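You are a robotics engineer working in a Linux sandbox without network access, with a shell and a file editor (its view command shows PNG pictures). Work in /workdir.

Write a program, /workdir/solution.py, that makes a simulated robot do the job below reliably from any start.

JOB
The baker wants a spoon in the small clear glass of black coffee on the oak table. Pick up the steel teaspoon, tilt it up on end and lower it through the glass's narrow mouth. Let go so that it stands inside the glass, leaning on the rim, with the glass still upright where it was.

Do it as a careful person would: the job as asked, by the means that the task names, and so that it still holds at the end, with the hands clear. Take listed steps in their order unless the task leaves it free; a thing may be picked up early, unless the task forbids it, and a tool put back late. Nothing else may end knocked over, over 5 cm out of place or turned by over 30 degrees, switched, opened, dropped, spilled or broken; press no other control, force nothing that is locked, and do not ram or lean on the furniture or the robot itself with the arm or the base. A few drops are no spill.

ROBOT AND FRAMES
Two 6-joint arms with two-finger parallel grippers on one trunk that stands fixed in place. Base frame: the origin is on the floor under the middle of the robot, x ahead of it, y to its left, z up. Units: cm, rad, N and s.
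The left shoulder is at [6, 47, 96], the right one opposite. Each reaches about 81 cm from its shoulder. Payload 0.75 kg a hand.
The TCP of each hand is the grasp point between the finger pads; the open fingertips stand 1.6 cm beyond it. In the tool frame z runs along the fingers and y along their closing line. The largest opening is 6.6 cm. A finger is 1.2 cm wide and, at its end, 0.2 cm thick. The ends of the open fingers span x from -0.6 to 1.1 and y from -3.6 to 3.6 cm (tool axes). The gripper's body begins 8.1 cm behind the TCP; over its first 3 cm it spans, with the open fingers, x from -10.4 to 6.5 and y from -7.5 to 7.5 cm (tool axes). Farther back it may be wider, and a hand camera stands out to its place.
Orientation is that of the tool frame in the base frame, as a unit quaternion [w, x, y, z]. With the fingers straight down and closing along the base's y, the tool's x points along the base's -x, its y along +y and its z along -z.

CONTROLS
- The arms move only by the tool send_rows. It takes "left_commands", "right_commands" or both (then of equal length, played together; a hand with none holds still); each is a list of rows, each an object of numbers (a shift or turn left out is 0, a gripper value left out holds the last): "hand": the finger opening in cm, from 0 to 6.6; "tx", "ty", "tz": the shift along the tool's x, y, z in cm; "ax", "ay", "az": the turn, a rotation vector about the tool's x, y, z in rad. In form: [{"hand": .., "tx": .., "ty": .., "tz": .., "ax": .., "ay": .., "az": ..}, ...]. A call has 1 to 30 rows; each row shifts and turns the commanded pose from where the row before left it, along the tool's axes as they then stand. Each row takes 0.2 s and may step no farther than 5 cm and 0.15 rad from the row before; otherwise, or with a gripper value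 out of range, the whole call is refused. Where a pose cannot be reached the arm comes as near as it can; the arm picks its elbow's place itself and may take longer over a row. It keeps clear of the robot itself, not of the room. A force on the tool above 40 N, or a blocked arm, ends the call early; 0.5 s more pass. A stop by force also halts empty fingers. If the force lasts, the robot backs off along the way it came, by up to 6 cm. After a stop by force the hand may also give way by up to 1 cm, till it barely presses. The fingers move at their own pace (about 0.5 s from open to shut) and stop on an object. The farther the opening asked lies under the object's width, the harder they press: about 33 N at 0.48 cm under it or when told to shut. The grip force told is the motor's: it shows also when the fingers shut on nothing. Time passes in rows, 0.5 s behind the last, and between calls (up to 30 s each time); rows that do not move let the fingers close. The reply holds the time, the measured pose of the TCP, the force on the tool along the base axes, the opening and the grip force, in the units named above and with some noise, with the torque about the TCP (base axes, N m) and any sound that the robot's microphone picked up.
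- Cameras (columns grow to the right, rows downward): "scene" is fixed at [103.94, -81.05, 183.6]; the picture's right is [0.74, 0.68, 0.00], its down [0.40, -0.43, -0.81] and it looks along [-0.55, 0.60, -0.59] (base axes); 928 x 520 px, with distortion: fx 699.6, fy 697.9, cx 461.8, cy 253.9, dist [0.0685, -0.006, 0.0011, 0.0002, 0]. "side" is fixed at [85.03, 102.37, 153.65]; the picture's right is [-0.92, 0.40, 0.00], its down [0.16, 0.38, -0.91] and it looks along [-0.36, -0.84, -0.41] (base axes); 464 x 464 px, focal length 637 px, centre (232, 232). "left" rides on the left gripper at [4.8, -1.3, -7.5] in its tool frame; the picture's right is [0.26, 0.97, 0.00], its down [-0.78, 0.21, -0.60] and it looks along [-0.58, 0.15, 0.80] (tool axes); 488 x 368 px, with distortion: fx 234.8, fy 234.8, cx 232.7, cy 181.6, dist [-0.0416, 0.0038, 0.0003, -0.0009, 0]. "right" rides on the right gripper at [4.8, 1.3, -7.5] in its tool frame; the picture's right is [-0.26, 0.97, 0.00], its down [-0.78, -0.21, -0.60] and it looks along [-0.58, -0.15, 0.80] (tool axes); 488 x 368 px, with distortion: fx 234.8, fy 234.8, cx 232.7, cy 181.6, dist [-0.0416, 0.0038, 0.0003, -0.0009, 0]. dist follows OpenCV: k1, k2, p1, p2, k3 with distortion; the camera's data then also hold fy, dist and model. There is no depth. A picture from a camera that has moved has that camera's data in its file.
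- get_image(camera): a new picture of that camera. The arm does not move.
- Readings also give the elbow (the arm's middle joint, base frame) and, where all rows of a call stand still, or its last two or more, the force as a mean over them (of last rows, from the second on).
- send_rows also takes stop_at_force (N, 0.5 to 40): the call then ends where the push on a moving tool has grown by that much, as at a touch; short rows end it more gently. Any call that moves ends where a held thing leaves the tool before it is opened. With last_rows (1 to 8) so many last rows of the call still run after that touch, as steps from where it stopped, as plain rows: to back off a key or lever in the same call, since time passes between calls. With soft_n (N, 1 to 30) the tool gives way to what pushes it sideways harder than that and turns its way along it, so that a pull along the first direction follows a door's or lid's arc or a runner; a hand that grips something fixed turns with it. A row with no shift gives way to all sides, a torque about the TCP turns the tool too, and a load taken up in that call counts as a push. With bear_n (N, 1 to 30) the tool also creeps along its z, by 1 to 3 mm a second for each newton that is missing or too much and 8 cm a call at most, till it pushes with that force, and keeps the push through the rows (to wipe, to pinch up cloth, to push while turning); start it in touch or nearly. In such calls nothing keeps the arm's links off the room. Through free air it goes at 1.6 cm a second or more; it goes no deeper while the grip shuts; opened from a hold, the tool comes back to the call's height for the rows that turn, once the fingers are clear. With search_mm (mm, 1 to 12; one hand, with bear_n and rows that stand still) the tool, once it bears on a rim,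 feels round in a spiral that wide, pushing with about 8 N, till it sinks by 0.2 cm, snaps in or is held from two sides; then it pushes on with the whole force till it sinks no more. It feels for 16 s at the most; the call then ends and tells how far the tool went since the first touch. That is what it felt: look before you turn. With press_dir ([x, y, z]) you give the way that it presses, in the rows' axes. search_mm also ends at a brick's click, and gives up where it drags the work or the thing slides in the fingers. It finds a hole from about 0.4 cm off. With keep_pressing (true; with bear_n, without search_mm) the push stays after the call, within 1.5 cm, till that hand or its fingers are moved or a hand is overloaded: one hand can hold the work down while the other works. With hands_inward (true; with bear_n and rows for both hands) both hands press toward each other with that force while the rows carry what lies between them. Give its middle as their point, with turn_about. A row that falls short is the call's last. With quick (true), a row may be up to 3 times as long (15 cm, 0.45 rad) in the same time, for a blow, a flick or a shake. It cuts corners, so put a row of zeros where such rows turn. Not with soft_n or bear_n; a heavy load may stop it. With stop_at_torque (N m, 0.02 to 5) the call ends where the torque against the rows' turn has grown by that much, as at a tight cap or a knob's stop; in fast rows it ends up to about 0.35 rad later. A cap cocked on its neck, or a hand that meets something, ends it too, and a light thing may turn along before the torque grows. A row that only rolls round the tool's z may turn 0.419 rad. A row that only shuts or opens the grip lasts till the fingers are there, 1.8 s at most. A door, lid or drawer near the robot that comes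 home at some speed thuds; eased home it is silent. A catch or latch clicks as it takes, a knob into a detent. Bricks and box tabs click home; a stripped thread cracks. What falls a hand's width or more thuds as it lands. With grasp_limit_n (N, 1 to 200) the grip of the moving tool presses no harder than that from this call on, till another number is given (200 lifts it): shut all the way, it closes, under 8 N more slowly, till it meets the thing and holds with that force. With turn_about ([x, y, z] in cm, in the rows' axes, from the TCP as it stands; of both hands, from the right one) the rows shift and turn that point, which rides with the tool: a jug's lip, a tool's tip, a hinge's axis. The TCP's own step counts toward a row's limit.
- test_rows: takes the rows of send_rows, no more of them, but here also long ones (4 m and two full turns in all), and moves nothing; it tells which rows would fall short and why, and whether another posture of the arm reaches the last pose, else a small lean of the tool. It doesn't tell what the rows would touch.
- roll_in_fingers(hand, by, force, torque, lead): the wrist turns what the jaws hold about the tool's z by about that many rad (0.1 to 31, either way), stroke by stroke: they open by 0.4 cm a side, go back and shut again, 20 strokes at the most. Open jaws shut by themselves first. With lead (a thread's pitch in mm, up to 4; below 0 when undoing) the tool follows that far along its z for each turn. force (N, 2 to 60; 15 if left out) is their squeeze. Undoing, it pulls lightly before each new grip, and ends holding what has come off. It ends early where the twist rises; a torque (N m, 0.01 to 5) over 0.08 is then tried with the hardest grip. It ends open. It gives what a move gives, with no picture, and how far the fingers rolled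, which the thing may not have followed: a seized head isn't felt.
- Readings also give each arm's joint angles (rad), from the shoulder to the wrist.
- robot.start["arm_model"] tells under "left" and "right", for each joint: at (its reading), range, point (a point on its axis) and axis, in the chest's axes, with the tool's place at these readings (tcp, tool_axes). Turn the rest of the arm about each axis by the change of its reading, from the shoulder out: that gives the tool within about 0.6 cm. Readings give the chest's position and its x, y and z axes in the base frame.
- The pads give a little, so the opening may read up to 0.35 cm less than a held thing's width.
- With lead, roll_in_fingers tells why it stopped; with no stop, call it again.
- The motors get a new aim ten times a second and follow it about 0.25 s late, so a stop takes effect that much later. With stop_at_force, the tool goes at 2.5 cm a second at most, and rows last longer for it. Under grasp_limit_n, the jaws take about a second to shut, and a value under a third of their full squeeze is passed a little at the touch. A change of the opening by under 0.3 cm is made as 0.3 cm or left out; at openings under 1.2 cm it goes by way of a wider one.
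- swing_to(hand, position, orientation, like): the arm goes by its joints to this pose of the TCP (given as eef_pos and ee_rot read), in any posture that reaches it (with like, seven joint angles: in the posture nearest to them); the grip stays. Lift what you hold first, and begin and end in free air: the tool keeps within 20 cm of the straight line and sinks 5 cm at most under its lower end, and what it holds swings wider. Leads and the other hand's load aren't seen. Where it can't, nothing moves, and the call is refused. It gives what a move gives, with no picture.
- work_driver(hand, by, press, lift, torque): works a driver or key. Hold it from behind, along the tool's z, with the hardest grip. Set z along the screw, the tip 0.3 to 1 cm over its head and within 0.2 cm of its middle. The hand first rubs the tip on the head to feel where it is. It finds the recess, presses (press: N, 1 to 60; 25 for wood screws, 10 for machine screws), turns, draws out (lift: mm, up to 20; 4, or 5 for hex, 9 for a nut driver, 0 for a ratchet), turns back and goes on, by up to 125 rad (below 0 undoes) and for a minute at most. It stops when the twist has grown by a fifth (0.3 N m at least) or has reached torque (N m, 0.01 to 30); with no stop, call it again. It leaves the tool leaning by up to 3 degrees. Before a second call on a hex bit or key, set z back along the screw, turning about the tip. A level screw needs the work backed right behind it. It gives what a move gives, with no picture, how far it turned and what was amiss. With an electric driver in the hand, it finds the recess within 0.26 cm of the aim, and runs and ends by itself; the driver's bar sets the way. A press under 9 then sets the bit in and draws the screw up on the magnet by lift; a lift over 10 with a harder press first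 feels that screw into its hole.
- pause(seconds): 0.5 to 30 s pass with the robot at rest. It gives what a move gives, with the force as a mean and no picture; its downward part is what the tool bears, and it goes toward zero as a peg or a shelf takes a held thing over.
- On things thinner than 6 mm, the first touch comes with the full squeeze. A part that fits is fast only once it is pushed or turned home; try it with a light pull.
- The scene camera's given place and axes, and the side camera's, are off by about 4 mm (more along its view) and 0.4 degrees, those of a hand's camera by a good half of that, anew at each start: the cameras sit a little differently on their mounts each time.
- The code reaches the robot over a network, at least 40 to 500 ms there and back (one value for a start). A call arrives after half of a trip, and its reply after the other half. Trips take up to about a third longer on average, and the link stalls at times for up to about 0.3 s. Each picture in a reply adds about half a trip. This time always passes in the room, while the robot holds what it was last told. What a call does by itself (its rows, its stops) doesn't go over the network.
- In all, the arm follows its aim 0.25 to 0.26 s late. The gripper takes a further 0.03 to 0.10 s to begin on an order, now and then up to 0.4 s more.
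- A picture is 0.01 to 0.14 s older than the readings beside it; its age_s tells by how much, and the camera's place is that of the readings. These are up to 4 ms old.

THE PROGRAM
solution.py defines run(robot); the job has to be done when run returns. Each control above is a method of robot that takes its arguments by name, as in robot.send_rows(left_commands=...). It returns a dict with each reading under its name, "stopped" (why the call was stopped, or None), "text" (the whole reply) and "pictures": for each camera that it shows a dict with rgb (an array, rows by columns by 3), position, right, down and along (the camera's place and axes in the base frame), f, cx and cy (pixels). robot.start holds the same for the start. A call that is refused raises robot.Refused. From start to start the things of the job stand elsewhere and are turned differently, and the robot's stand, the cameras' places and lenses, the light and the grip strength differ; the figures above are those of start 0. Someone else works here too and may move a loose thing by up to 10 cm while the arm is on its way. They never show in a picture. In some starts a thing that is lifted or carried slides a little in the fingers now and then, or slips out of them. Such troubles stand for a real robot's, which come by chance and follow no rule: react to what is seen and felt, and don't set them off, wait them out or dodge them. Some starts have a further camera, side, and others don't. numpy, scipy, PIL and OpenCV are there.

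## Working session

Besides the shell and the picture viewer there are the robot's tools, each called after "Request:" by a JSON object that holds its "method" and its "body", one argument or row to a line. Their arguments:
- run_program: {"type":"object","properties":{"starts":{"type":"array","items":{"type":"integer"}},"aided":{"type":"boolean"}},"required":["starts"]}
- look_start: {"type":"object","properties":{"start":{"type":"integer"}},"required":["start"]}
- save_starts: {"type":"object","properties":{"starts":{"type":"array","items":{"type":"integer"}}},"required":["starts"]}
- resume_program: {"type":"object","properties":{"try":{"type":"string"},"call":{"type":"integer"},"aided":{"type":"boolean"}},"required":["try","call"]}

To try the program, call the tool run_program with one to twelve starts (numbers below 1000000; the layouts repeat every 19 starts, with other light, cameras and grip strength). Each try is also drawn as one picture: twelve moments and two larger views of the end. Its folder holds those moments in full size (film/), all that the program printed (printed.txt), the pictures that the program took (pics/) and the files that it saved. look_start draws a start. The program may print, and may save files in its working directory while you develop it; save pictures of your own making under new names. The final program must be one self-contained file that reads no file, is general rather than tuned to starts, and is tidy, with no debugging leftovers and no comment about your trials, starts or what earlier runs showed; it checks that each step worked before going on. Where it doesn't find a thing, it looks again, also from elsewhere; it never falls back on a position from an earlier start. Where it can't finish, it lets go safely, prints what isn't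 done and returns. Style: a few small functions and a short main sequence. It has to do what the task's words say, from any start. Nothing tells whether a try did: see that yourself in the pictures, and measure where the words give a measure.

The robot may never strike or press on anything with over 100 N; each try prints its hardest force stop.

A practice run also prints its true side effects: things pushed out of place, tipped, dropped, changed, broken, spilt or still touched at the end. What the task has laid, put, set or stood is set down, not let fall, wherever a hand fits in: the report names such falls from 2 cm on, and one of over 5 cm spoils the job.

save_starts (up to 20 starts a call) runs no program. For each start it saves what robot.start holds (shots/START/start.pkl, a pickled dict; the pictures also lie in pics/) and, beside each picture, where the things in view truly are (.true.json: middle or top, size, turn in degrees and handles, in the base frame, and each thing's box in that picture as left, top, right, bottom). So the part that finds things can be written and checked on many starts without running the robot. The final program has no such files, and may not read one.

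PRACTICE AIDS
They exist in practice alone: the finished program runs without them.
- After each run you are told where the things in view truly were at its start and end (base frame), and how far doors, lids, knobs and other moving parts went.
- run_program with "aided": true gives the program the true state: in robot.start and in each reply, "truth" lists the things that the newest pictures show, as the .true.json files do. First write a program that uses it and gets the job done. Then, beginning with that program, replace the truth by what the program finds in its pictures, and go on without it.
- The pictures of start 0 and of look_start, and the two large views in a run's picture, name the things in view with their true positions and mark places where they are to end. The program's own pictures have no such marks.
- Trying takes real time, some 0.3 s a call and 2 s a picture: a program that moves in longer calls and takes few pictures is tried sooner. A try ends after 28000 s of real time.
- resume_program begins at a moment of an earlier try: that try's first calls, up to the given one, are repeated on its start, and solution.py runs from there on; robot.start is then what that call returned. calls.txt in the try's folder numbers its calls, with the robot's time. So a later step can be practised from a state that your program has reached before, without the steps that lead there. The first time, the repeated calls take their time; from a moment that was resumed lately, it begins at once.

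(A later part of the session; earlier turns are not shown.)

```bash
cd /workdir; cat dev/parts/1_shapes.py dev/parts/2_seeing.py
```

```text
"""Stand the teaspoon, bowl down, in the glass of coffee.

The nearer arm pinches the handle, first sliding the spoon closer if it lies too far off for that.
It turns the spoon on end and lowers it into the glass, while the other hand's camera watches.
Lengths are in cm. Places are those on a chart of the table's top, begun from the scene camera.
The hands' cameras are tied to it by the wood's grain, which also tells where the hands truly are.
"""
import copy
import itertools
from collections import namedtuple

import cv2
import numpy as np
from scipy.optimize import least_squares
from scipy.spatial import cKDTree
from scipy.spatial.transform import Rotation

TABLE, CLEAR = 90.0, 12.0               # the top's height; the height over it at which hands travel
GLASS_HEIGHT, GLASS_RADIUS, GLASS_FLOOR = 8.5, 3.3, 0.5
HOVER = GLASS_HEIGHT + 2.5              # how far over its last place the spoon is lined up
GRIP_AT, NECK_AT = -2.8, 1.0            # along the spoon, from its middle toward the bowl
FINGERTIP = np.array([0.5, 0.0, 1.6])   # in the tool frame
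OPEN, AJAR, STRADDLE, LOOSE = 6.6, 4.0, 2.0, 0.65               # finger openings
PLAY = np.array([.002, .017, 0, .007, .003, .004, .003])        # by how much each joint trails its command
X, Y, UP = np.eye(3)
DEG = np.pi / 180

Pose = namedtuple("Pose", "p R")


class Setback(Exception):
    """A step did not work out."""


# ---------------------------------------------------------------- shapes

def unit(v):
    return v / np.linalg.norm(v)


def rot(vector):
    return Rotation.from_rotvec(vector).as_matrix()


def turn(R0, R1):
    """Rotation vector from R0 to R1, in R0's axes."""
    return Rotation.from_matrix(R0.T @ R1).as_rotvec()


def triad(a, b):
    """Axes with x along a and y toward b."""
    z = unit(np.cross(a, b))
    return np.column_stack([unit(a), np.cross(z, unit(a)), z])


def heading(v):
    return np.arctan2(v[1], v[0])


def place(pose, points):
    return pose.p + points @ pose.R.T


def compose(a, b):
    return Pose(place(a, b.p), a.R @ b.R)


def relative(a, b):
    return Pose((b.p - a.p) @ a.R, a.R.T @ b.R)


def shifted(pose, by):
    return Pose(pose.p + by, pose.R)


def between(a, b, t):
    return Pose(a.p + (b.p - a.p) * t, a.R @ rot(turn(a.R, b.R) * t))


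def block(xs, ys, zs):
    return np.array(list(itertools.product(xs, ys, zs)), float)


def circle(radius, z, count=24):
    a = np.arange(count) * 2 * np.pi / count
    return np.column_stack([radius * np.cos(a), radius * np.sin(a), np.full(count, z)])


def spoon_shape():
    """Convex pieces of the spoon as it lies on z = 0, with its bowl toward +x."""
    sections = [  # x, height of the edges, half width, depth under the edges
        (-7.0, .25, .15, .15), (-6.7, .22, .36, .16), (-5.7, .18, .40, .18), (-4.5, .33, .39, .18),
        (-3.3, .56, .36, .18), (-1.3, .95, .29, .18), (0.7, 1.27, .22, .18), (1.9, 1.40, .19, .20),
        (2.6, 1.30, .30, .25), (3.1, 1.20, .90, .60), (3.9, 1.10, 1.32, .95), (4.8, 1.00, 1.43, 1.0),
        (5.7, .93, 1.22, .80), (6.5, .87, .75, .45), (7.0, .83, .15, .10)]
    a = np.linspace(0, np.pi, 5)
    ribs = [np.column_stack([np.full(5, x), w * np.cos(a), h - d * np.sin(a)]) for x, h, w, d in sections]
    return [np.vstack([r0, (r0 + r1) / 2, r1]) for r0, r1 in zip(ribs, ribs[1:])]


def hand_shape(gap):
    """Convex pieces of a gripper in its tool frame: two fingers, their rail, the cameras, the wrist."""
    g = gap / 2
    tip, root = block((-.1, 1.1), (g, g + .2), (1.6,)), block((-1.5, 2.0), (g + .45, g + 3), (-4.5,))
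    finger = np.vstack([tip + (root - tip) * t for t in np.linspace(0, 1, 5)])
    return [finger, finger * (1, -1, 1),
            block(np.linspace(-3.5, 3.5, 3), np.linspace(-7.5, 7.5, 6), (-8.1, -11.5)),
            block(np.linspace(-10.4, 6.5, 7), (-2.5, 0, 2.5), (-8.1, -11, -14)),
            block((-4, 0, 4), (-4, 0, 4), (-14, -18, -22))]


SPOON = spoon_shape()
SPOON_POINTS = np.vstack(SPOON)[::4]
SPOON_TIP, SPOON_GRIP = np.array([7.0, 0, 0.8]), np.array([GRIP_AT, 0, 0.6])
COFFEE = np.vstack([circle(2.25, 0.2), circle(2.8, 5.5)])
COFFEE_TOP = np.vstack([circle(2.2 * np.sqrt(share), 5.5, 90) for share in np.linspace(0.02, 1, 25)])
FLIPPED = Pose(1.5 * UP, rot(4 * DEG * Y) @ rot(np.pi * X))     # the spoon lying with its bowl's back up

# What is looked for: its outline, the rating by which its pixels stand out, how far it is apt to be
# shifted along its axes and turned about them round the pivot, and the least contrast that it shows.
Kind = namedtuple("Kind", "name shape rating spread pivot least")
GLASS = Kind("glass", [COFFEE], "dark", np.array([.8, .8, 0, 0, 0, 0]), np.zeros(3), 0.25)
LYING = Kind("spoon", SPOON, "odd", np.array([.5, .4, 0, .25, 0, .05]), 2 * X + 0.9 * UP, 0.24)
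HELD = Kind("held spoon", SPOON, "new", np.array([.7, .5, .5, .3, .1, .1]), SPOON_GRIP, 0.25)


def off_glass(points, glass):
    """Least distance of the points from the glass."""
    d = points - glass
    return np.hypot(np.maximum(np.hypot(d[:, 0], d[:, 1]) - GLASS_RADIUS, 0),
                    np.maximum(d[:, 2] - GLASS_HEIGHT, 0)).min()


# ---------------------------------------------------------------- seeing

class View:
    """A picture, its camera, and the pieces of hands that may hide things in it."""

    def __init__(self, picture):
        self.rgb = picture["rgb"].astype(np.float32)
        axes = np.column_stack([picture["right"], picture["down"], picture["along"]])
        self.pose = Pose(np.array(picture["position"], float), Rotation.from_matrix(axes).as_matrix())
        self.f = np.array([picture["f"], picture.get("fy", picture["f"])])
        self.centre = np.array([picture["cx"], picture["cy"]])
        self.dist = np.array(picture.get("dist", np.zeros(5)), float)
        self.grade()
        self.open, self.new = np.ones_like(self.wood), None

    def grade(self):
        """Rate each pixel: is it wood, how unlike the wood round it is it, how much darker?"""
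        red, _, blue = cv2.split(cv2.GaussianBlur(self.rgb, (0, 0), 1))
        self.warmth = (red - blue) / max(np.percentile(red - blue, 95), 40)
        self.wood = ((red - blue > 0.25 * red) & (self.warmth > 0.35)).astype(np.float32)
        weight = self.wood[..., None]
        usual = (self.rgb * weight).sum((0, 1)) / (weight.sum() + 1)
        total, share = (cv2.GaussianBlur(image, (0, 0), 14) for image in (self.rgb * weight, self.wood))
        around = (total + 0.02 * usual) / (share[..., None] + 0.02)
        pale = 1 - (self.rgb[..., 0] - self.rgb[..., 2]) / np.maximum(around[..., 0] - around[..., 2], 5)
        shade = np.log((around[..., 1] + 8) / (self.rgb[..., 1] + 8))
        self.odd = np.clip(np.clip(pale, 0, 1) + 0.6 * np.abs(shade) - 0.12, 0, 1).astype(np.float32)
        self.dark = np.clip(shade / 1.2, 0, 1).astype(np.float32)

    def compare(self, earlier):
        """Rate each pixel by how far it differs from all earlier views that show it, changes of the light apart."""
        now, *before = (np.log(cv2.GaussianBlur(view.rgb, (0, 0), 0.6) + 25) for view in (self, *earlier))
        self.new = np.ones_like(self.wood)
        for view, then in zip(earlier, before):
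            change = np.clip(128 + 100 * (now - then), 0, 255).astype(np.uint8)
            differs = cv2.absdiff(change, cv2.medianBlur(change, 51)).max(2) / np.float32(20)
            self.new = np.minimum(self.new, differs + 1 - view.open)

    def moved(self, change):
        other = copy.copy(self)
        other.pose = Pose(self.pose.p + change[:3], rot(change[3:]) @ self.pose.R)
        return other

    def pixels(self, points):
        q = (points - self.pose.p) @ self.pose.R
        x, y = (np.clip(q[..., i] / np.maximum(q[..., 2], 1e-3), -2, 2) for i in (0, 1))
        k1, k2, p1, p2, k3 = self.dist
        r = x * x + y * y
        g = 1 + r * (k1 + r * (k2 + r * k3))
        return self.centre + self.f * np.stack([x * g + 2 * p1 * x * y + p2 * (r + 2 * x * x),
                                                y * g + 2 * p2 * x * y + p1 * (r + 2 * y * y)], -1)

    def rays(self, pixels):
        flat = cv2.undistortPoints(((pixels - self.centre) / self.f).reshape(-1, 1, 2), np.eye(3), self.dist)
        return np.column_stack([flat[:, 0], np.ones(len(flat))]) @ self.pose.R.T

    def on_table(self, pixels):
        rays = self.rays(pixels)
        return self.pose.p + rays * (TABLE - self.pose.p[2]) / rays[:, 2:]

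    def sample(self, image, points, beyond=0.0):
        return cv2.remap(image, self.pixels(points).astype(np.float32), None, cv2.INTER_LINEAR, borderValue=beyond)

    def silhouette(self, pieces, corner=0, zoom=1, size=None):
        mask = np.zeros(self.wood.shape if size is None else size[::-1], np.uint8)
        for piece in pieces:
            hull = cv2.convexHull(np.round((self.pixels(piece) - corner) * zoom * 8).astype(np.int32))
            cv2.fillConvexPoly(mask, hull, 1, cv2.LINE_8, 3)
        return mask

    def behind(self, pieces):
        """This view, less what the pieces hide."""
        other = copy.copy(self)
        ahead = [piece for piece in pieces if ((piece - self.pose.p) @ self.pose.R[:, 2]).min() > 1]
        other.open = self.open * (1 - cv2.dilate(self.silhouette(ahead), np.ones((5, 5))))
        return other

    def grain(self, grid):
        """The wood's grain seen from above, and where it is seen well."""
        sight = self.pose.p - grid
        seen = self.sample(cv2.erode(self.wood, np.ones((5, 5))), grid) > 0.99
        seen = (seen & (sight[..., 2] > 0.3 * np.linalg.norm(sight, axis=-1))).astype(np.float32)
        light = np.log(self.sample(self.rgb[..., 1].copy(), grid) + 5) * seen
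        fine, coarse = (cv2.GaussianBlur(light, (0, 0), s) / (cv2.GaussianBlur(seen, (0, 0), s) + 1e-4) for s in (1, 6))
        return (fine - coarse) * seen, seen


class Chart:
    """The table's top from above, as far as the arms reach: its grain and its edges."""
    STEP = 0.2
    GRID = np.dstack(np.meshgrid(np.arange(10, 100, STEP), np.arange(-60, 60, STEP), TABLE))

    def __init__(self, view):
        self.grain, self.seen = view.grain(self.GRID)
        bare = (view.sample(view.wood * view.warmth, self.GRID) > 0.55).astype(np.uint8)
        bare = cv2.morphologyEx(bare, cv2.MORPH_OPEN, np.ones((17, 17)))
        top = max(cv2.findContours(bare, cv2.RETR_EXTERNAL, cv2.CHAIN_APPROX_SIMPLE)[0], key=cv2.contourArea)
        corners = self.GRID[tuple(cv2.approxPolyDP(cv2.convexHull(top), 5, True)[:, 0, ::-1].T)]
        self.middle, self.edges = corners.mean(0), []
        for a, b in zip(corners, np.roll(corners, -1, 0)):
            outward = unit(np.cross(b - a, UP))
            in_picture = view.sample(view.open, np.linspace(a, b, 5)[None] + 2 * outward).mean() > 0.5
            self.edges.append((a if in_picture and np.linalg.norm(b - a) > 10 else a + 12 * outward, outward))

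    def inside(self, points):
        """How far the points lie inside the edges; the top is taken to go on a little past the picture."""
        return min(((corner - points) @ outward).min() for corner, outward in self.edges)

    def add(self, view):
        """Fill in grain that no view has shown so far."""
        grain, seen = view.grain(self.GRID)
        fresh = (seen > self.seen) & (np.linalg.norm(self.GRID - view.pose.p, axis=-1) < 40)
        self.grain[fresh], self.seen[fresh] = grain[fresh], 1

    def match(self, view, reach, half):
        """Pixels of a view, and the places that have the same grain."""
        (grain, seen), pixels, places = view.grain(self.GRID), [], []
        both = cv2.blur(seen * self.seen, (2 * half + 1,) * 2)
        edge = reach + half
        for i, j in edge + 6 * np.argwhere(both[edge:-edge:6, edge:-edge:6] > 0.8):
            patch, area = (np.s_[i - n:i + n + 1, j - n:j + n + 1] for n in (half, edge))
            alike = cv2.matchTemplate(self.grain[area], grain[patch], cv2.TM_CCOEFF_NORMED)
            _, best, _, (a, b) = cv2.minMaxLoc(alike)
            if best > 0.5 and 0 < min(a, b) and max(a, b) < 2 * reach:
                fine = [(v[0] - v[2]) / (2 * (v[0] + v[2] - 2 * v[1]) - 1e-9)
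                        for v in (alike[b, a - 1:a + 2], alike[b - 1:b + 2, a])]
                pixels.append(view.pixels(self.GRID[i, j]))
                places.append(self.GRID[i, j] + self.STEP * np.array([a - reach + fine[0], b - reach + fine[1], 0]))
        return np.array(pixels), np.array(places)

    def tie(self, view):
        """The view with its camera moved so that it agrees with the chart, or None."""
        def misfit(c):
            return np.r_[(view.moved(c).on_table(pixels) - places)[:, :2].ravel() / 0.1, c[:3] / 2, c[3:] / 0.2]

        change = np.zeros(6)
        for reach, half in ((25, 14), (7, 12), (3, 10), (3, 10)):
            pixels, places = self.match(view.moved(change), reach, half)
            if len(pixels) < 12:
                note("   tie failed", reach, len(pixels))
                return None
            for loss in ("soft_l1", "cauchy"):
                change = least_squares(misfit, change, loss=loss).x
        note("   tie", len(pixels), np.median(np.abs(misfit(change))), change[:3], change[3:] / DEG)
        plausible = np.linalg.norm(change[:3]) < 4 and np.linalg.norm(change[3:]) < 12 * DEG
        return view.moved(change) if plausible and len(pixels) >= 30 and np.median(np.abs(misfit(change))) < 0.6 else None


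def probes(view, shape, pose, band, count=300):
    """Points in a thing's frame that are seen just inside and just outside its outline; None if it is hidden."""
    pieces = [place(pose, piece) for piece in shape]
    points = np.vstack(pieces)
    if view.sample(view.open, points[None]).mean() < 0.5:
        return None
    pixels, depth = view.pixels(points), (points - view.pose.p) @ view.pose.R[:, 2]
    zoom = 25 * max(np.median(depth), 5) / view.f[0]
    pad = (25 * band + 5) / zoom
    corner = pixels.min(0) - pad
    mask = view.silhouette(pieces, corner, zoom, ((pixels.max(0) + pad - corner) * zoom).astype(int))
    sides = []
    for side in (mask, 1 - mask):
        near = np.argwhere((side > 0) & (cv2.distanceTransform(side, cv2.DIST_L2, 3) < 25 * band))[:, ::-1]
        near = corner + near[np.random.default_rng(0).integers(len(near), size=count)] / zoom
        found = view.pose.p + view.rays(near) * depth[cKDTree(pixels).query(near)[1], None]
        sides.append((found[view.sample(view.open, found[None])[0] > 0.9] - pose.p) @ pose.R)
    return sides if min(map(len, sides)) > 0.4 * count else None


def contrast(view, kind, sides, places, turns):
    """For each of many poses: how much higher the rating is inside the outline than outside."""
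    inside, outside = (view.sample(getattr(view, kind.rating), places[:, None] + s @ turns.transpose(0, 2, 1)).mean(1)
                       for s in sides)
    return inside - outside


def fit(views, kind, start):
    """The pose near the given one whose outline suits the views best, and its mean contrast."""
    random, pose, best, width = np.random.default_rng(0), start, np.zeros(6), np.ones(6)
    for band in (0.9, 0.6, 0.4):
        seen = [(view, sides) for view in views if (sides := probes(view, kind.shape, pose, band))]
        if not seen:
            return pose, 0.0
        for _ in range(4):
            draws = best + width * random.normal(size=(300, 6)) * (np.arange(300) > 0)[:, None]
            turns = start.R @ rot((draws * kind.spread)[:, 3:])
            places = place(start, kind.pivot + (draws * kind.spread)[:, :3]) - turns @ kind.pivot
            scores = np.mean([contrast(view, kind, sides, places, turns) for view, sides in seen], 0)
            order = np.argsort(0.002 * (draws ** 2).sum(1) - scores)
            best, width = draws[order[0]], 0.4 * width + 0.6 * draws[order[:15]].std(0)
        pose, width = Pose(places[order[0]], turns[order[0]]), np.maximum(width, 0.25)
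    return pose, scores[order[0]]


def spots(view, kind, height, inner, outer):
    """Places on the table over which a round patch stands out from what is round it."""
    grid = Chart.GRID[::2, ::2]
    radius = 2 * Chart.STEP * np.hypot(*np.mgrid[-20:21, -20:21])
    disc, ring = radius < inner, (radius > outer) & (radius < outer + 1)
    rating = view.sample(getattr(view, kind.rating), grid + height * UP, 1.0)
    standing_out = cv2.filter2D(rating, -1, disc / disc.sum() - ring / ring.sum())
    among_wood = cv2.filter2D(view.sample(view.wood, grid + height * UP), -1, ring / ring.sum()) > 0.5
    peaks = (standing_out == cv2.dilate(standing_out, np.ones((7, 7)))) & (standing_out > 0.1) & among_wood
    return grid[peaks][np.argsort(-standing_out[peaks])[:8]]


def streak(view, glass):
    """How much lighter than the rest the lightest part of the coffee's surface is, on a log scale."""
    light = np.log(view.sample(view.rgb[..., 1].copy(), glass + COFFEE_TOP[None]) + 8)
    return np.percentile(light, 98) - np.median(light)


def best_fit(views, kind, starts):
    return max((fit(views, kind, start) for start in starts), key=lambda found: found[1], default=(None, 0.0))


def guesses(view, kind):
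    """Poses in which the glass or the lying spoon may be; a spoon is tried every way round from its bowl, either side up."""
    if kind is GLASS:
        return [Pose(spot, np.eye(3)) for spot in spots(view, kind, 4, 2.3, 5.5)]
    found, jitter = [], np.random.default_rng(0).uniform(-1, 1, (150, 3)) * (0.5, 0.5, 0.27)
    for bowl in spots(view, kind, 0.8, 1.2, 2.6):
        tried = []
        for R in rot(np.arange(0, 2 * np.pi, 0.5)[:, None] * UP):
            if sides := probes(view, SPOON, Pose(bowl - 4.8 * R[:, 0], R), 0.8, 80):
                turns = rot(jitter[:, 2:] * UP) @ R
                places = bowl + jitter * (1, 1, 0) - 4.8 * turns[:, :, 0]
                scores = contrast(view, kind, sides, places, turns)
                tried.append((scores.max(), Pose(places[scores.argmax()], turns[scores.argmax()])))
        found += [pose for _, pose in sorted(tried, key=lambda t: -t[0])[:1]]
    return found + [compose(pose, FLIPPED) for pose in found]
```

```bash
cd /workdir; cat dev/parts/3_moving.py dev/parts/4_planning.py
```

```text
# ---------------------------------------------------------------- moving

class Arm:
    """One arm: its kinematics, its readings, how far the hand truly lies from them, and its load."""

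    def __init__(self, robot, side):
        self.robot, self.side, self.reply = robot, side, robot.start
        model = robot.start["arm_model"][side]
        shoulder, elbow, wrist = np.array(model["point"])[[1, 3, 5]]
        self.shoulder = shoulder + robot.start["chest position"]
        self.upper, self.fore, self.hand = np.linalg.norm(np.diff([shoulder, elbow, wrist, model["tcp"]], axis=0), axis=1)
        self.crook = np.arctan2((elbow - shoulder) @ np.cross(model["axis"][1], UP), (elbow - shoulder)[2]) - model["at"][1]
        self.sense, self.limits = np.sign(model["axis"][0][2]), np.array(model["range"])
        self.offset, self.twist, self.lag = np.zeros(3), np.eye(3), np.zeros(7)
        self.mount = relative(self.pose, View(robot.start["pictures"][side]).pose)
        self.home, self.load = self.q, None

    @property
    def gap(self):
        return self.reply[self.side + "_finger_gap"]

    @property
    def pose(self):
        R = Rotation.from_quat(self.reply[self.side + "_ee_rot"], scalar_first=True).as_matrix()
        return Pose(self.reply[self.side + "_eef_pos"] + self.offset, self.twist @ R)

    @property
    def q(self):
        return self.inverse(self.pose)

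    def correct(self, camera):
        """Take the hand to be where its camera is found to be."""
        R = camera.R @ self.mount.R.T
        self.offset, self.twist = self.offset + camera.p - R @ self.mount.p - self.pose.p, R @ self.pose.R.T @ self.twist

    def forward(self, q):
        waist = rot(self.sense * q[0] * UP)
        upper, fore = waist @ rot((q[1] + self.crook) * Y), waist @ rot((q[1] + q[3]) * Y)
        R = fore @ Rotation.from_euler("ZYZ", [self.sense * q[4], q[5], self.sense * q[6]]).as_matrix()
        p = self.shoulder + self.upper * upper[:, 2] + self.fore * fore[:, 2] + self.hand * R[:, 2]
        return Pose(p + self.offset, self.twist @ R)

    def wrist(self, pose):
        """From the shoulder to the wrist."""
        return pose.p - self.offset - self.hand * pose.R[:, 2] @ self.twist - self.shoulder

    def inverse(self, pose):
        wrist = self.wrist(pose)
        a, b, d = self.upper, self.fore, min(np.linalg.norm(wrist), self.upper + self.fore - 0.1)
        upper = np.arccos(unit(wrist)[2]) - np.arccos((a * a + d * d - b * b) / (2 * a * d))
        fore = upper + np.arccos((d * d - a * a - b * b) / (2 * a * b))
        W = (self.twist @ rot(heading(wrist) * UP) @ rot(fore * Y)).T @ pose.R
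        return np.array([self.sense * heading(wrist), upper - self.crook, 0, fore - upper + self.crook,
                         self.sense * heading(W[:, 2]), np.arccos(np.clip(W[2, 2], -1, 1)),
                         self.sense * np.arctan2(W[2, 1], -W[2, 0])])

    def reaches(self, pose, spare=1.5):
        """Is the pose within reach and within the joints' limits, with something to spare?"""
        if not 20 < np.linalg.norm(self.wrist(pose)) < self.upper + self.fore - spare:
            return False
        q = self.inverse(pose)
        return q[5] > 0.3 and np.delete(np.minimum(q - self.limits[:, 0], self.limits[:, 1] - q), 2).min() > 0.08 * spare

    def points(self, pose, gap=OPEN):
        """Points on the hand and on what it holds."""
        return place(pose, np.vstack(hand_shape(gap) + ([place(self.load, SPOON_POINTS)] if self.load else [])))

    def raised(self, q, height):
        """The posture with all of the hand and its load at least so high over the table, by the shoulder alone."""
        for _ in range(4):
            pose = self.forward(q)
            lack = max(TABLE + height - self.points(pose, self.gap)[:, 2].min(), 0)
            q = q - np.eye(7)[1] * lack / np.linalg.norm(pose.p - self.shoulder)
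        return q

    def send(self, rows, **options):
        for i in range(0, len(rows), 30):
            self.reply = self.robot.send_rows(**{self.side + "_commands": rows[i:i + 30]}, **options)
            note("     ", self.side, self.reply["time_s"], self.pose.p, self.gap, self.reply[self.side + "_ft_force"], self.reply["stopped"] or "")
            if self.load and self.gap < 0.05:
                self.load = None
                raise Setback("the spoon slipped out of the fingers")
            if self.reply["stopped"]:
                raise Setback(f"the {self.side} arm was stopped: {self.reply['stopped']}")

    def follow(self, path, step=2.5, **options):
        """Send the hand through poses, in rows of at most this step."""
        rows = []
        for a, b in zip([self.pose] + path, path):
            w = turn(a.R, b.R)
            n = int(max(np.linalg.norm(b.p - a.p) / step, np.linalg.norm(w) / 0.12)) + 1
            for i in range(n):
                values = np.r_[(b.p - a.p) @ a.R @ rot(w * i / n), w] / n
                rows.append(dict(zip(("tx", "ty", "tz", "ax", "ay", "az"), values.tolist())))
            self.lag = np.clip(self.lag + self.inverse(b) - self.inverse(a), -PLAY, PLAY)
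        self.send(rows, **options)

    def move(self, goal, within=0.25, step=2.5):
        """Go straight to a pose, taking up the joints' play first, and make good what is left undone."""
        for _ in range(4):
            if np.linalg.norm(goal.p - self.pose.p) < within and np.linalg.norm(turn(self.pose.R, goal.R)) < 2 * DEG:
                return
            q = self.inverse(goal)
            lead = np.clip(self.lag + 6 * (q - self.q), -PLAY, PLAY) - self.lag
            note("      to", goal.p)
            self.follow([self.forward(self.q + lead), self.forward(q + lead)], step)
        if np.linalg.norm(goal.p - self.pose.p) > within + 1:
            raise Setback(f"the {self.side} hand did not get where it was sent")

    def travel(self, q):
        """Go to a posture by the joints, keeping above the things on the table."""
        q = self.raised(q, CLEAR)
        if np.abs(q - self.q).max() > 0.05:
            note("   travel", self.side, q)
            self.follow([self.forward(self.raised(self.q + (q - self.q) * t, CLEAR)) for t in np.linspace(0, 1, 13)], 3.5)
            self.move(self.forward(q), 1.0)

    def lift(self):
        """Rise to the height of travel."""
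        self.move(self.forward(self.raised(self.q, CLEAR)), 1.0)

    def grip(self, gap):
        self.send([{"hand": gap}])

    def press(self, path=None):
        """Follow a path, or stay, with the fingertips bearing lightly on the table."""
        self.follow(path or [self.pose] * 5, 1.0, bear_n=3, press_dir=(-UP @ self.pose.R).tolist())


# ---------------------------------------------------------------- planning

Hold = namedtuple("Hold", "along lean tilt skew side")


def on_tiptoe(point, R):
    """The tool's pose, so turned, with its fingertips on the table either side of a point."""
    p = point - R @ FINGERTIP
    p[2] = TABLE - (np.vstack(hand_shape(LOOSE)[:2]) @ R[2]).min()
    return Pose(p, R)


def astride(spoon, hold):
    """The tool's pose with its fingertips on the table either side of the handle.

    It points toward the bowl by lean and sideways by tilt; side 1 has the camera over the handle's end."""
    R = (rot((heading(spoon.R[:, 0]) + hold.skew * DEG) * UP) @ rot(hold.tilt * DEG * X) @ rot(-hold.lean * DEG * Y)
         @ np.diag([-hold.side, hold.side, -1]))
    return on_tiptoe(place(spoon, hold.along * X), R)


def hover(pose, height):
    """So high up on the way in to a pose. The way runs along the fingers, but for its last centimetre."""
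    return shifted(pose, min(height, 1) * UP + max(height - 1, 0) * pose.R[:, 2] / pose.R[2, 2])


def fits(arm, pose, glass, spare=1.5, heights=(0, 4, 8)):
    """Can the hand come down to this pose, clear of the glass and with its body clear of the table?"""
    return (all(arm.reaches(above, spare) and off_glass(arm.points(above, STRADDLE), glass) > spare
                for above in (hover(pose, height) for height in heights))
            and place(pose, np.vstack(hand_shape(OPEN)[2:]))[:, 2].min() > TABLE + 2)


def plan_entry(arm, held, glass, spare):
    """The tool's pose with the held spoon just over the glass's floor, leaning away from the hand, or None."""
    tip, grip, plans = place(held, SPOON_TIP), place(held, SPOON_GRIP), []
    for lean, aside in itertools.product(range(-6, 25, 4), (0, 12, -12, 24, -24, 36, -36)):
        ahead = rot((heading(glass - arm.shoulder) + aside * DEG) * UP)[:, 0]
        R = triad(-UP - np.tan(lean * DEG) * ahead, ahead) @ triad(tip - grip, UP).T
        pose = Pose(glass + (GLASS_FLOOR + 0.5) * UP - 0.04 * lean * ahead - R @ tip, R)
        hand = place(pose, np.vstack(hand_shape(AJAR)))
        crowding = max(1.2 - off_glass(hand, glass), 0)
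        ends = shifted(pose, crowding * UP), shifted(pose, HOVER * UP)
        if crowding < 1.2 - 0.3 * spare and hand[:, 2].min() > TABLE + 2 and all(arm.reaches(end, spare) for end in ends):
            bend = min(arm.inverse(end)[5] for end in ends)
            plans.append((abs(lean - 12) / 8 + 3 * crowding + 0.4 / bend + np.linalg.norm(turn(arm.pose.R, R)), ends[0]))
    return min(plans, key=lambda plan: plan[0])[1] if plans else None


def plan_pinch(arm, spoon, glass, spare=1.5):
    """A level hold on the handle's edges from which the spoon can be stood in the glass, or None."""
    for skew, lean in itertools.product((0, 9, -9), (12, 7, 17, 2, 22)):
        hold = Hold(GRIP_AT, lean, 0, skew, 1)
        pose = astride(spoon, hold)
        if fits(arm, pose, glass, spare) and plan_entry(arm, relative(pose, spoon), glass, 2.0):
            return hold
    return None


def slide_path(arm, spoon, goal, hold, lean, glass):
    """The tool's poses on a slide that ends level, with this lean; None unless all keeps off the glass and in reach."""
    path, room = [], min(off_glass(place(spoon, SPOON_POINTS), glass), 2)
    start, end = astride(spoon, hold), astride(goal, hold._replace(lean=lean, tilt=0))
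    for t in np.linspace(0, 1, 7)[1:]:
        lying = between(spoon, goal, t)
        path.append(on_tiptoe(place(lying, hold.along * X), between(start, end, t).R))
        if not fits(arm, path[-1], glass, 1.0, [0]) or off_glass(place(lying, SPOON_POINTS), glass) < room:
            return None
    return path if np.abs(np.diff([arm.inverse(pose) for pose in path], axis=0)).max() < 1 else None


def plan_slide(arm, spoon, glass, chart):
    """How to straddle the handle where it stands off the table, and a short slide to a place where it can be pinched."""
    angles, steps = np.arange(-45, 46, 5), np.arange(-24, 25, 2)
    along = NECK_AT if spoon.R[2, 2] > 0 else GRIP_AT
    slants, holds = sorted(block(angles, angles, (0, 25, -25)), key=lambda slant: slant ** 2 @ (1, 2, 3)), []
    for side in (1, -1):
        tried = (Hold(along, *slant, side) for slant in slants)
        holds += itertools.islice((hold for hold in tried if fits(arm, astride(spoon, hold), glass)), 4)
    moves = sorted(block(steps, steps, np.arange(-150, 151, 30)), key=lambda m: np.hypot(m[0], m[1]) + abs(m[2]) / 15)
    for spare, (dx, dy, spin) in itertools.product((3.5, 2.2), moves if holds else ()):
        goal = Pose(spoon.p + (dx, dy, 0), rot(spin * DEG * UP) @ spoon.R)
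        points = place(goal, block((-7, 0, 7), (0,), (0,)))
        if chart.inside(points) > spare and off_glass(points, glass) > 2 * spare and plan_pinch(arm, goal, glass, spare):
            for lean, hold in itertools.product((0, 12, 24, 36), holds):
                if path := slide_path(arm, spoon, goal, hold, lean, glass):
                    return hold, path
    raise Setback("the spoon lies where no hand can take it")


def plan_view(arm, target, downs):
    """A posture in which the hand's camera sees the target, past the fingers and so steeply down, or None."""
    sight = arm.mount.R @ (0, -0.3, 1)
    for distance, down, aside in itertools.product((30, 34, 38, 44), downs, (0, 15, -15)):
        look = rot((heading(target - arm.shoulder) + aside * DEG) * UP) @ rot(down * DEG * Y) @ X
        R = triad(look, -UP) @ triad(sight, X).T
        if arm.reaches(pose := Pose(target - distance * look - R @ arm.mount.p, R)):
            return arm.inverse(pose)
    return None
```

```bash
cd /workdir; cat dev/parts/5_job.py
```

```text
# ---------------------------------------------------------------- the job

class Job:
    def __init__(self, robot):
        self.robot = robot
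        self.chart = Chart(View(robot.start["pictures"]["scene"]))
        self.arm, self.watcher = Arm(robot, "left"), Arm(robot, "right")
        self.glass, self.spoon = self.chart.middle, None
        self.pinch = self.held = None   # the hand's pose at the pick-up, and the spoon's in it
        self.backdrops = []             # views of the glass while it was empty

    def view(self, arm=None):
        """A new view from the scene camera, or from a hand, whose pose it corrects."""
        camera = arm.side if arm else "scene"
        view = View(self.robot.get_image(camera=camera)["pictures"][camera])
        if arm:
            view.pose = compose(arm.pose, arm.mount)
            if tied := self.chart.tie(view):
                view = tied
                arm.correct(view.pose)
                self.chart.add(view)
        note_view(self, camera, view)
        return view.behind([place(a.pose, piece) for a in (self.arm, self.watcher)
                            for piece in hand_shape(a.gap)[:2 if a is arm else None]])

    def find(self, kind, scout, spots, hidden_by=()):
        """Look for the glass or the lying spoon with a hand aimed at one spot after another (None: as it is)."""
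        views, shoulders = [], np.array([self.arm.shoulder, self.watcher.shoulder])
        for spot in spots:
            if spot is not None:
                if (posture := plan_view(scout, spot, (70, 55, 40))) is None:
                    continue
                scout.travel(posture)
            views += [view.behind(hidden_by) for view in (self.view(scout), self.view())]
            starts = [pose for view in views[-2:] for pose in guesses(view, kind)
                      if self.chart.inside(pose.p) > -10 and np.linalg.norm(pose.p - shoulders, axis=1).min() < 82]
            pose, score = best_fit(views, kind, starts)
            note("find", kind.name, pose and pose.p, pose and heading(pose.R[:, 0]) / DEG, pose and pose.R[2, 2], score, len(starts))
            if score > kind.least:
                return pose
        raise Setback(f"the {kind.name} was not found")

    def find_glass(self):
        """Find the glass, and set the other hand to watch it."""
        self.glass = self.find(GLASS, self.watcher, [None, self.glass, *(self.glass + circle(14, 0, 6))]).p
        if (posture := plan_view(self.watcher, self.glass + 10 * UP, (36, 30, 24))) is not None:
            self.watcher.travel(posture)

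    def find_spoon(self):
        """Find the spoon on the table, and give the work to the arm nearer to it."""
        around = np.append(self.arm.pose.p[:2], TABLE)
        if self.chart.inside(around) < 0:
            around = self.glass + 15 * unit((self.arm.shoulder - self.glass) * (1, 1, 0))
        self.spoon = self.find(LYING, self.arm, [around, *(around + circle(14, 0, 6))], [self.glass + COFFEE])
        if np.linalg.norm(self.spoon.p - self.watcher.shoulder) < np.linalg.norm(self.spoon.p - self.arm.shoulder) - 3:
            self.arm, self.watcher = self.watcher, self.arm
            self.watcher.travel(self.watcher.home)

    def track(self, kind, near, views):
        pose, score = fit(views, kind, near)
        note("  track", kind.name, pose.p - near.p, turn(near.R, pose.R) / DEG, score)
        if score < kind.least:
            raise Setback(f"the {kind.name} is not where it was")
        return pose

    def check_glass(self):
        """Make sure that the glass has stayed. Gives the views of it, with what is new in them marked."""
        views = [self.view(), self.view(self.watcher)]
        self.glass = self.track(GLASS, Pose(self.glass, np.eye(3)), views).p
        for view, earlier in zip(views, zip(*self.backdrops)):
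            view.compare(earlier)
        return views

    def straddle(self, hold):
        """Bring the fingertips down on the table either side of the handle, looking twice on the way."""
        arm = self.arm
        note("straddle", np.array(hold))
        arm.travel(arm.inverse(hover(astride(self.spoon, hold), CLEAR)))
        for gap, height in ((AJAR, 3.5), (STRADDLE, 1.0)):
            self.check_glass()
            self.spoon = self.track(LYING, self.spoon, [self.view(arm).behind([self.glass + COFFEE])])
            goal = astride(self.spoon, hold)
            if not fits(arm, goal, self.glass, 0.3):
                raise Setback("the hand cannot come down on the spoon as planned")
            arm.grip(gap)
            arm.move(hover(goal, height), 0.15 + 0.1 * height)
        arm.move(hover(goal, 0.3), 0.4)
        arm.press()
        note("down", arm.pose.p - goal.p, turn(goal.R, arm.pose.R) / DEG)

    def slide_closer(self):
        hold, path = plan_slide(self.arm, self.spoon, self.glass, self.chart)
        note("slide to", path[-1].p, turn(astride(self.spoon, hold).R, path[-1].R) / DEG)
        self.straddle(hold)
        self.arm.grip(LOOSE)
        self.arm.press(path)

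    def pick_up(self, hold):
        arm = self.arm
        self.straddle(hold)
        arm.grip(0.0)
        note("pinched", arm.gap)
        if not 0.05 < arm.gap < 1.2:
            raise Setback("the fingers did not close on the handle")
        held = relative(arm.pose, self.spoon)
        arm.load = self.held = shifted(held, -place(held, SPOON_GRIP)[1] * Y)
        self.pinch = arm.pose
        arm.lift()

    def put_down(self):
        """Lay the spoon back where it was picked up."""
        self.draw_back()
        self.arm.travel(self.arm.inverse(self.pinch))
        self.view(self.arm)
        self.arm.move(shifted(self.pinch, UP), 0.5, 1.2)
        self.arm.press()
        self.arm.load = None

    def entry(self):
        pose = plan_entry(self.arm, self.arm.load, self.glass, 0.6)
        if pose is None:
            self.put_down()
            raise Setback("the spoon cannot be stood in the glass as it is held")
        return pose

    def sight_load(self):
        """See where the spoon truly is, however it has swung or rolled in the fingers, and so where the fingers are."""
        arm = self.arm
        views, was = self.check_glass(), compose(arm.pose, self.held)
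        turns = [rot(swing * Y) @ rot(roll * unit(SPOON_TIP - SPOON_GRIP))
                 for swing in (0, 0.35, -0.35) for roll in np.arange(4) * np.pi / 2]
        spoon, score = best_fit(views, HELD, [compose(was, Pose(SPOON_GRIP - R @ SPOON_GRIP, R)) for R in turns])
        note("load", score, "grip by", place(spoon, SPOON_GRIP) - place(was, SPOON_GRIP), "tip by", place(spoon, SPOON_TIP) - place(was, SPOON_TIP), turn(was.R, spoon.R) / DEG)
        note_state(self, views, was, spoon)
        if score < HELD.least:
            self.put_down()
            raise Setback("the held spoon was not seen over the glass")
        arm.offset = arm.offset + place(spoon, SPOON_GRIP) - place(was, SPOON_GRIP)
        arm.load = relative(arm.pose, spoon)

    def line_up(self, entry, height):
        """Hold the spoon over the middle of the mouth; gives the hand's pose at the end of the way down."""
        arm = self.arm
        for _ in range(4):
            arm.move(shifted(entry, height * UP))
            self.sight_load()
            entry, tip = self.entry(), place(arm.load, SPOON_TIP)
            amiss = place(entry, tip) - place(arm.pose, tip)
            if np.hypot(*amiss[:2]) < 0.9 and np.linalg.norm(turn(arm.pose.R, entry.R)) < 9 * DEG:
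                return entry
        raise Setback("the spoon did not line up with the glass")

    def stand_in_glass(self):
        arm = self.arm
        self.backdrops = [self.check_glass()]
        arm.travel(arm.raised(arm.inverse(shifted(self.entry(), HOVER * UP)), HOVER + 7))
        self.view(arm)
        self.backdrops.append(self.check_glass())
        entry = self.line_up(self.entry(), HOVER)
        entry = self.line_up(entry, GLASS_HEIGHT + 0.7)
        note("entry", entry.p, "tip z", place(compose(entry, arm.load), SPOON_TIP)[2], "room", off_glass(place(entry, np.vstack(hand_shape(AJAR))), self.glass))
        for height in (6.0, 3.0, 1.0, 0.0):
            arm.move(shifted(entry, height * UP), 0.35, 1.2)
        self.check_glass()
        arm.load = None
        arm.grip(AJAR)

    def spoon_stands(self):
        """With the hand away: does the glass stand, and a handle rise out of the coffee?"""
        self.arm.travel(self.arm.home)
        view = self.view(self.watcher)
        glass = self.track(GLASS, Pose(self.glass, np.eye(3)), [view]).p
        note("streak", streak(view, glass))
        return streak(view, glass) > 0.55

    def draw_back(self):
        """Take the hand up to the height of travel; over the glass, straight up past a handle standing in it."""
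        arm = self.arm
        if not arm.load and arm.gap < STRADDLE - 0.3:
            arm.grip(STRADDLE)
        above = arm.pose.p - self.glass
        if np.hypot(*above[:2]) < 6 and GLASS_HEIGHT < above[2] < 20:
            arm.move(shifted(arm.pose, (21 - above[2]) * UP), 1.0)
        arm.lift()
        if not arm.load and arm.gap < OPEN - 0.3:
            arm.grip(OPEN)

    def advance(self):
        """Look how things stand and take the next step; true once the spoon is seen standing in the glass."""
        self.draw_back()
        self.find_glass()
        if self.arm.load:
            self.stand_in_glass()
        elif self.backdrops and self.spoon_stands():
            return True
        else:
            self.find_spoon()
            self.backdrops = []
            if hold := plan_pinch(self.arm, self.spoon, self.glass):
                self.pick_up(hold)
            else:
                self.slide_closer()
        return False

    def leave(self):
        """Lay down the spoon if it is still held, and take both hands away."""
        if self.arm.load:
            self.put_down()
        self.draw_back()
        for arm in (self.arm, self.watcher):
            arm.travel(arm.home)


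def attempt(robot, step):
    """Take a step; where it does not work out, say why."""
    try:
        return step()
    except (Setback, robot.Refused) as why:
        print(f"Setback: {why}.")
        return False


def run(robot):
    job = Job(robot)
    done = any(attempt(robot, job.advance) for _ in range(20))
    attempt(robot, job.leave)
    print("The spoon stands in the glass." if done else "Not done: the spoon was not seen standing in the glass.")
```

```bash
cd /workdir; cat dev/t15.py; echo ------; cat dev/t16.py; echo ------; cat /tmp/t.py; echo -----; cat dev/t4.py; echo ----; cat dev/lg.sh; ls runs; ls shots
```

```text
import pickle,sys,json,time,types,numpy as np,cv2
sys.path.insert(0,'/workdir')
from solution import *
mode=sys.argv[1]; rng=np.random.default_rng(int(sys.argv[2])); n=bad=0; worst=0
for s in range(19):
    st=pickle.load(open(f'shots/{s}/start.pkl','rb'))
    T={t['name']:t for t in json.load(open(f'shots/{s}/pics/000_scene.true.json'))['things']}
    J=Job(types.SimpleNamespace(start=st))
    g0=np.r_[T['coffee glass']['centre'][:2],90]; p0=np.r_[T['teaspoon']['centre'][:2],90]; k=0
    while k<int(sys.argv[3]):
        a=rng.uniform(0,7); d=np.array([np.cos(a),np.sin(a),0]); g=g0; yaw=T['teaspoon']['yaw']
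        if mode=='move': p=p0+d*rng.uniform(5,10); yaw+=rng.uniform(-15,15)
        if mode=='drop': p=g0+d*rng.uniform(4,12); yaw=rng.uniform(-180,180)
        if mode=='glass': p=p0; g=g0+d*rng.uniform(5,10)
        sp=Pose(p,rot(yaw*DEG*UP)); pts=place(sp,SPOON_POINTS)
        if (mode!="glass" and J.chart.inside(pts)<1) or off_glass(pts,g)<0.0+1e-6 or J.chart.inside(g)<4: continue
        k+=1; n+=1; t0=time.time()
        arm=J.watcher if np.linalg.norm(p-J.watcher.shoulder)<np.linalg.norm(p-J.arm.shoulder)-3 else J.arm
        other=J.arm if arm is J.watcher else J.watcher
        def can(arm):
            if plan_pinch(arm,sp,g): return True
            try: plan_slide(arm,sp,g,J.chart); return True
            except Setback: return False
        w=plan_view(other,g+10*UP,(36,30,24)) is not None
        if not can(arm) or not w:
            bad+=1; print(s,arm.side,p[:2],round(yaw),'g',g[:2],'gap %.1f'%off_glass(pts,g),'dist %.0f'%np.linalg.norm(p-arm.shoulder),'watch',w,'other can',can(other),'%.1fs'%(time.time()-t0))
        else: worst=max(worst,time.time()-t0)
print(mode,bad,'of',n,'worst time',worst)
------
import sys,types,pickle,os,glob,re; sys.path[:0]=['/workdir','/workdir/dev']
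from solution import *
import show
def events(first):
    for run in sorted(os.path.basename(p) for p in glob.glob('/workdir/runs/0*') if os.path.exists(p+'/data.pkl') and int(os.path.basename(p)[:3])>=first):
        L=open(f'/workdir/runs/{run}/log.txt').read().split('\n'); ns=[]; D=None; k=0
        for l in L:
            m=re.match(r' +view (\w+) (\d+)',l)
            if m: ns.append(int(m[2]))
            if l.startswith('find spoon') and k<4:
                D=D or show.load(run); k+=1
                yield run,D,ns[-2:]
def two_sided(views,pose):
    out=[]
    for v in views:
        if sides:=probes(v,SPOON,pose,0.4):
            i,o=(v.sample(v.odd,place(pose,s)[None])[0] for s in sides)
            out.append([i.mean(),o[sides[1][:,1]>0].mean(),o[sides[1][:,1]<0].mean()])
    return np.array(out)
if __name__=='__main__':
  R=[]
  for run,D,ns in list(events(9))[int(sys.argv[1])::2]:
    rec=D['by'][ns[-1]]; g=rec['glass']; T=rec['truth']
    V=[show.view(D,n).behind([g+COFFEE]) for n in ns]; chart=Chart(View(D['pics'][0]))
    true=np.r_[np.array(T['teaspoon']['centre'][:2])+g[:2]-T['coffee glass']['centre'][:2],90]
    sh=np.array([[6,47,96],[6,-47,96]])
    for st in [p for v in V for p in guesses(v,LYING) if chart.inside(p.p)>-10 and np.linalg.norm(p.p-sh,axis=1).min()<82]:
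        p,sc=fit(V,LYING,st)
        if sc>0.12:
            dy=abs((heading(p.R[:,0])/DEG-T['teaspoon']['yaw']+180)%360-180)
            R.append(dict(run=run,ns=ns,p=p.p,up=p.R[2,2],tilt=T['teaspoon']['tilt'],d=np.linalg.norm((p.p-true)[:2]),dy=dy,sc=sc,two=two_sided(V,p),inside=chart.inside(p.p)))
  pickle.dump(R,open(f'/tmp/R{sys.argv[1]}.pkl','wb'))
------
import pickle,numpy as np,itertools
np.set_printoptions(precision=2,suppress=True,linewidth=200)
R=pickle.load(open('/tmp/R0.pkl','rb'))+pickle.load(open('/tmp/R1.pkl','rb'))
for r in R: t=r['two']; r['s2']=np.mean(t[:,0]-t[:,1:].max(1)) if len(t) else 0
ev={}
for r in R: ev.setdefault((r['run'],r['ns'][0]),[]).append(r)
for key in('sc','s2'):
    T=[max([r[key] for r in e if r['d']<1.5 and r['dy']<15],default=0) for e in ev.values()]
    F=[max([r[key] for r in e if r['d']>4],default=0) for e in ev.values()]
    print(key,len(T),'true',np.sort(T)[:14],'false',np.sort(F)[-14:],'margin',np.sort(np.array(T)-F)[:8])
for r in sorted([r for r in R if r['d']>4],key=lambda r:-r['s2'])[:12]: print(r['run'],r['ns'],r['p'],'%.2f %.2f in %.1f'%(r['sc'],r['s2'],r['inside']),r['two'].ravel())
print('inside of true',np.sort([r['inside'] for r in R if r['d']<1.5])[:10])
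print()
for k,e in ev.items():
    t=[r for r in e if r['d']<1.5 and r['dy']<15]
    if not t: print('NONE',k,[(r['p'],round(r['d'],1),round(r['dy']),round(float(r['sc']),2),r['tilt']) for r in sorted(e,key=lambda r:-r['sc'])[:3]]); continue
    r=max(t,key=lambda r:r['s2'])
    if r['s2']<.245: print(k,r['tilt'],'%.0f %.2f %.2f'%(r['up'],r['sc'],r['s2']),r['two'].ravel())
for a,b in ((1,0),(1,.5),(1,1),(.5,1),(.75,.75),(1.3,0)):
    for r in R: t=r['two']; r['x']=np.mean(t[:,0]-a*t[:,1:].max(1)-b*t[:,1:].min(1)) if len(t) else -1
    T=[max([r['x'] for r in e if r['d']<1.5 and r['dy']<15],default=0) for e in ev.values()]
    F=[max([r['x'] for r in e if r['d']>4],default=-1) for e in ev.values()]
    print(a,b,'true',np.sort(T)[:8],'false',np.sort(F)[-6:],'margin',np.sort(np.array(T)-F)[:6])
-----
import pickle,sys,json,time,types,numpy as np,cv2
sys.path.insert(0,'/workdir')
from solution import *
for s in range(19):
    st=pickle.load(open(f'shots/{s}/start.pkl','rb'))
    T={t['name']:t for t in json.load(open(f'shots/{s}/pics/000_scene.true.json'))['things']}
    J=Job(types.SimpleNamespace(start=st)); t0=time.time()
    g=np.r_[T['coffee glass']['centre'][:2],90]; sp=Pose(np.r_[T['teaspoon']['centre'][:2],90],rot(T['teaspoon']['yaw']*DEG*UP))
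    h=plan_pinch(J.arm,sp,g); out=f'{s} {sp.p[:2]} {T["teaspoon"]["yaw"]} g {g[:2]} watch {plan_view(J.watcher,g+10*UP,(36,30,24)) is not None} look {sum(plan_view(J.arm,x,(70,55,40)) is not None for x in g+circle(14,0,6))} '
    if h: out+=f'pinch {tuple(map(float,h))}'
    else:
        try:
            h,path=plan_slide(J.arm,sp,g,J.chart); a=astride(sp,h); out+=f"slide {tuple(map(float,h))} by {(path[-1].p-a.p)[:2]} {turn(a.R,path[-1].R)/DEG}"
        except Setback as e: out+=str(e)
    print(out,f'{time.time()-t0:.1f}s')
----
grep -vE "^ +(view|to |left|right|tie [0-9]|travel)|track glass" /workdir/runs/$1/log.txt | sed -E 's/ +/ /g; s/np.int64//g; s/\[ /[/g; s/ \]/]/g' | cut -c1-170
002_start6
003_start6
004_start6
005_start0
005_start2
005_start6
006_start0
006_start2
006_start6
007_start0
007_start2
007_start6
008_start14
008_start16
008_start3
008_start6
009_start1
009_start14
009_start3
009_start4
009_start5
009_start7
009_start8
009_start9
010_start0
010_start10
010_start11
010_start12
010_start13
010_start15
010_start17
010_start18
010_start2
010_start8
011_start0
012_start17
013_start1
013_start12
013_start13
013_start17
013_start2
013_start20
013_start21
013_start22
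013_start23
013_start24
013_start25
013_start8
014_start8
0
1
10
11
12
13
14
15
16
17
18
19
2
3
4
5
6
7
8
9
```

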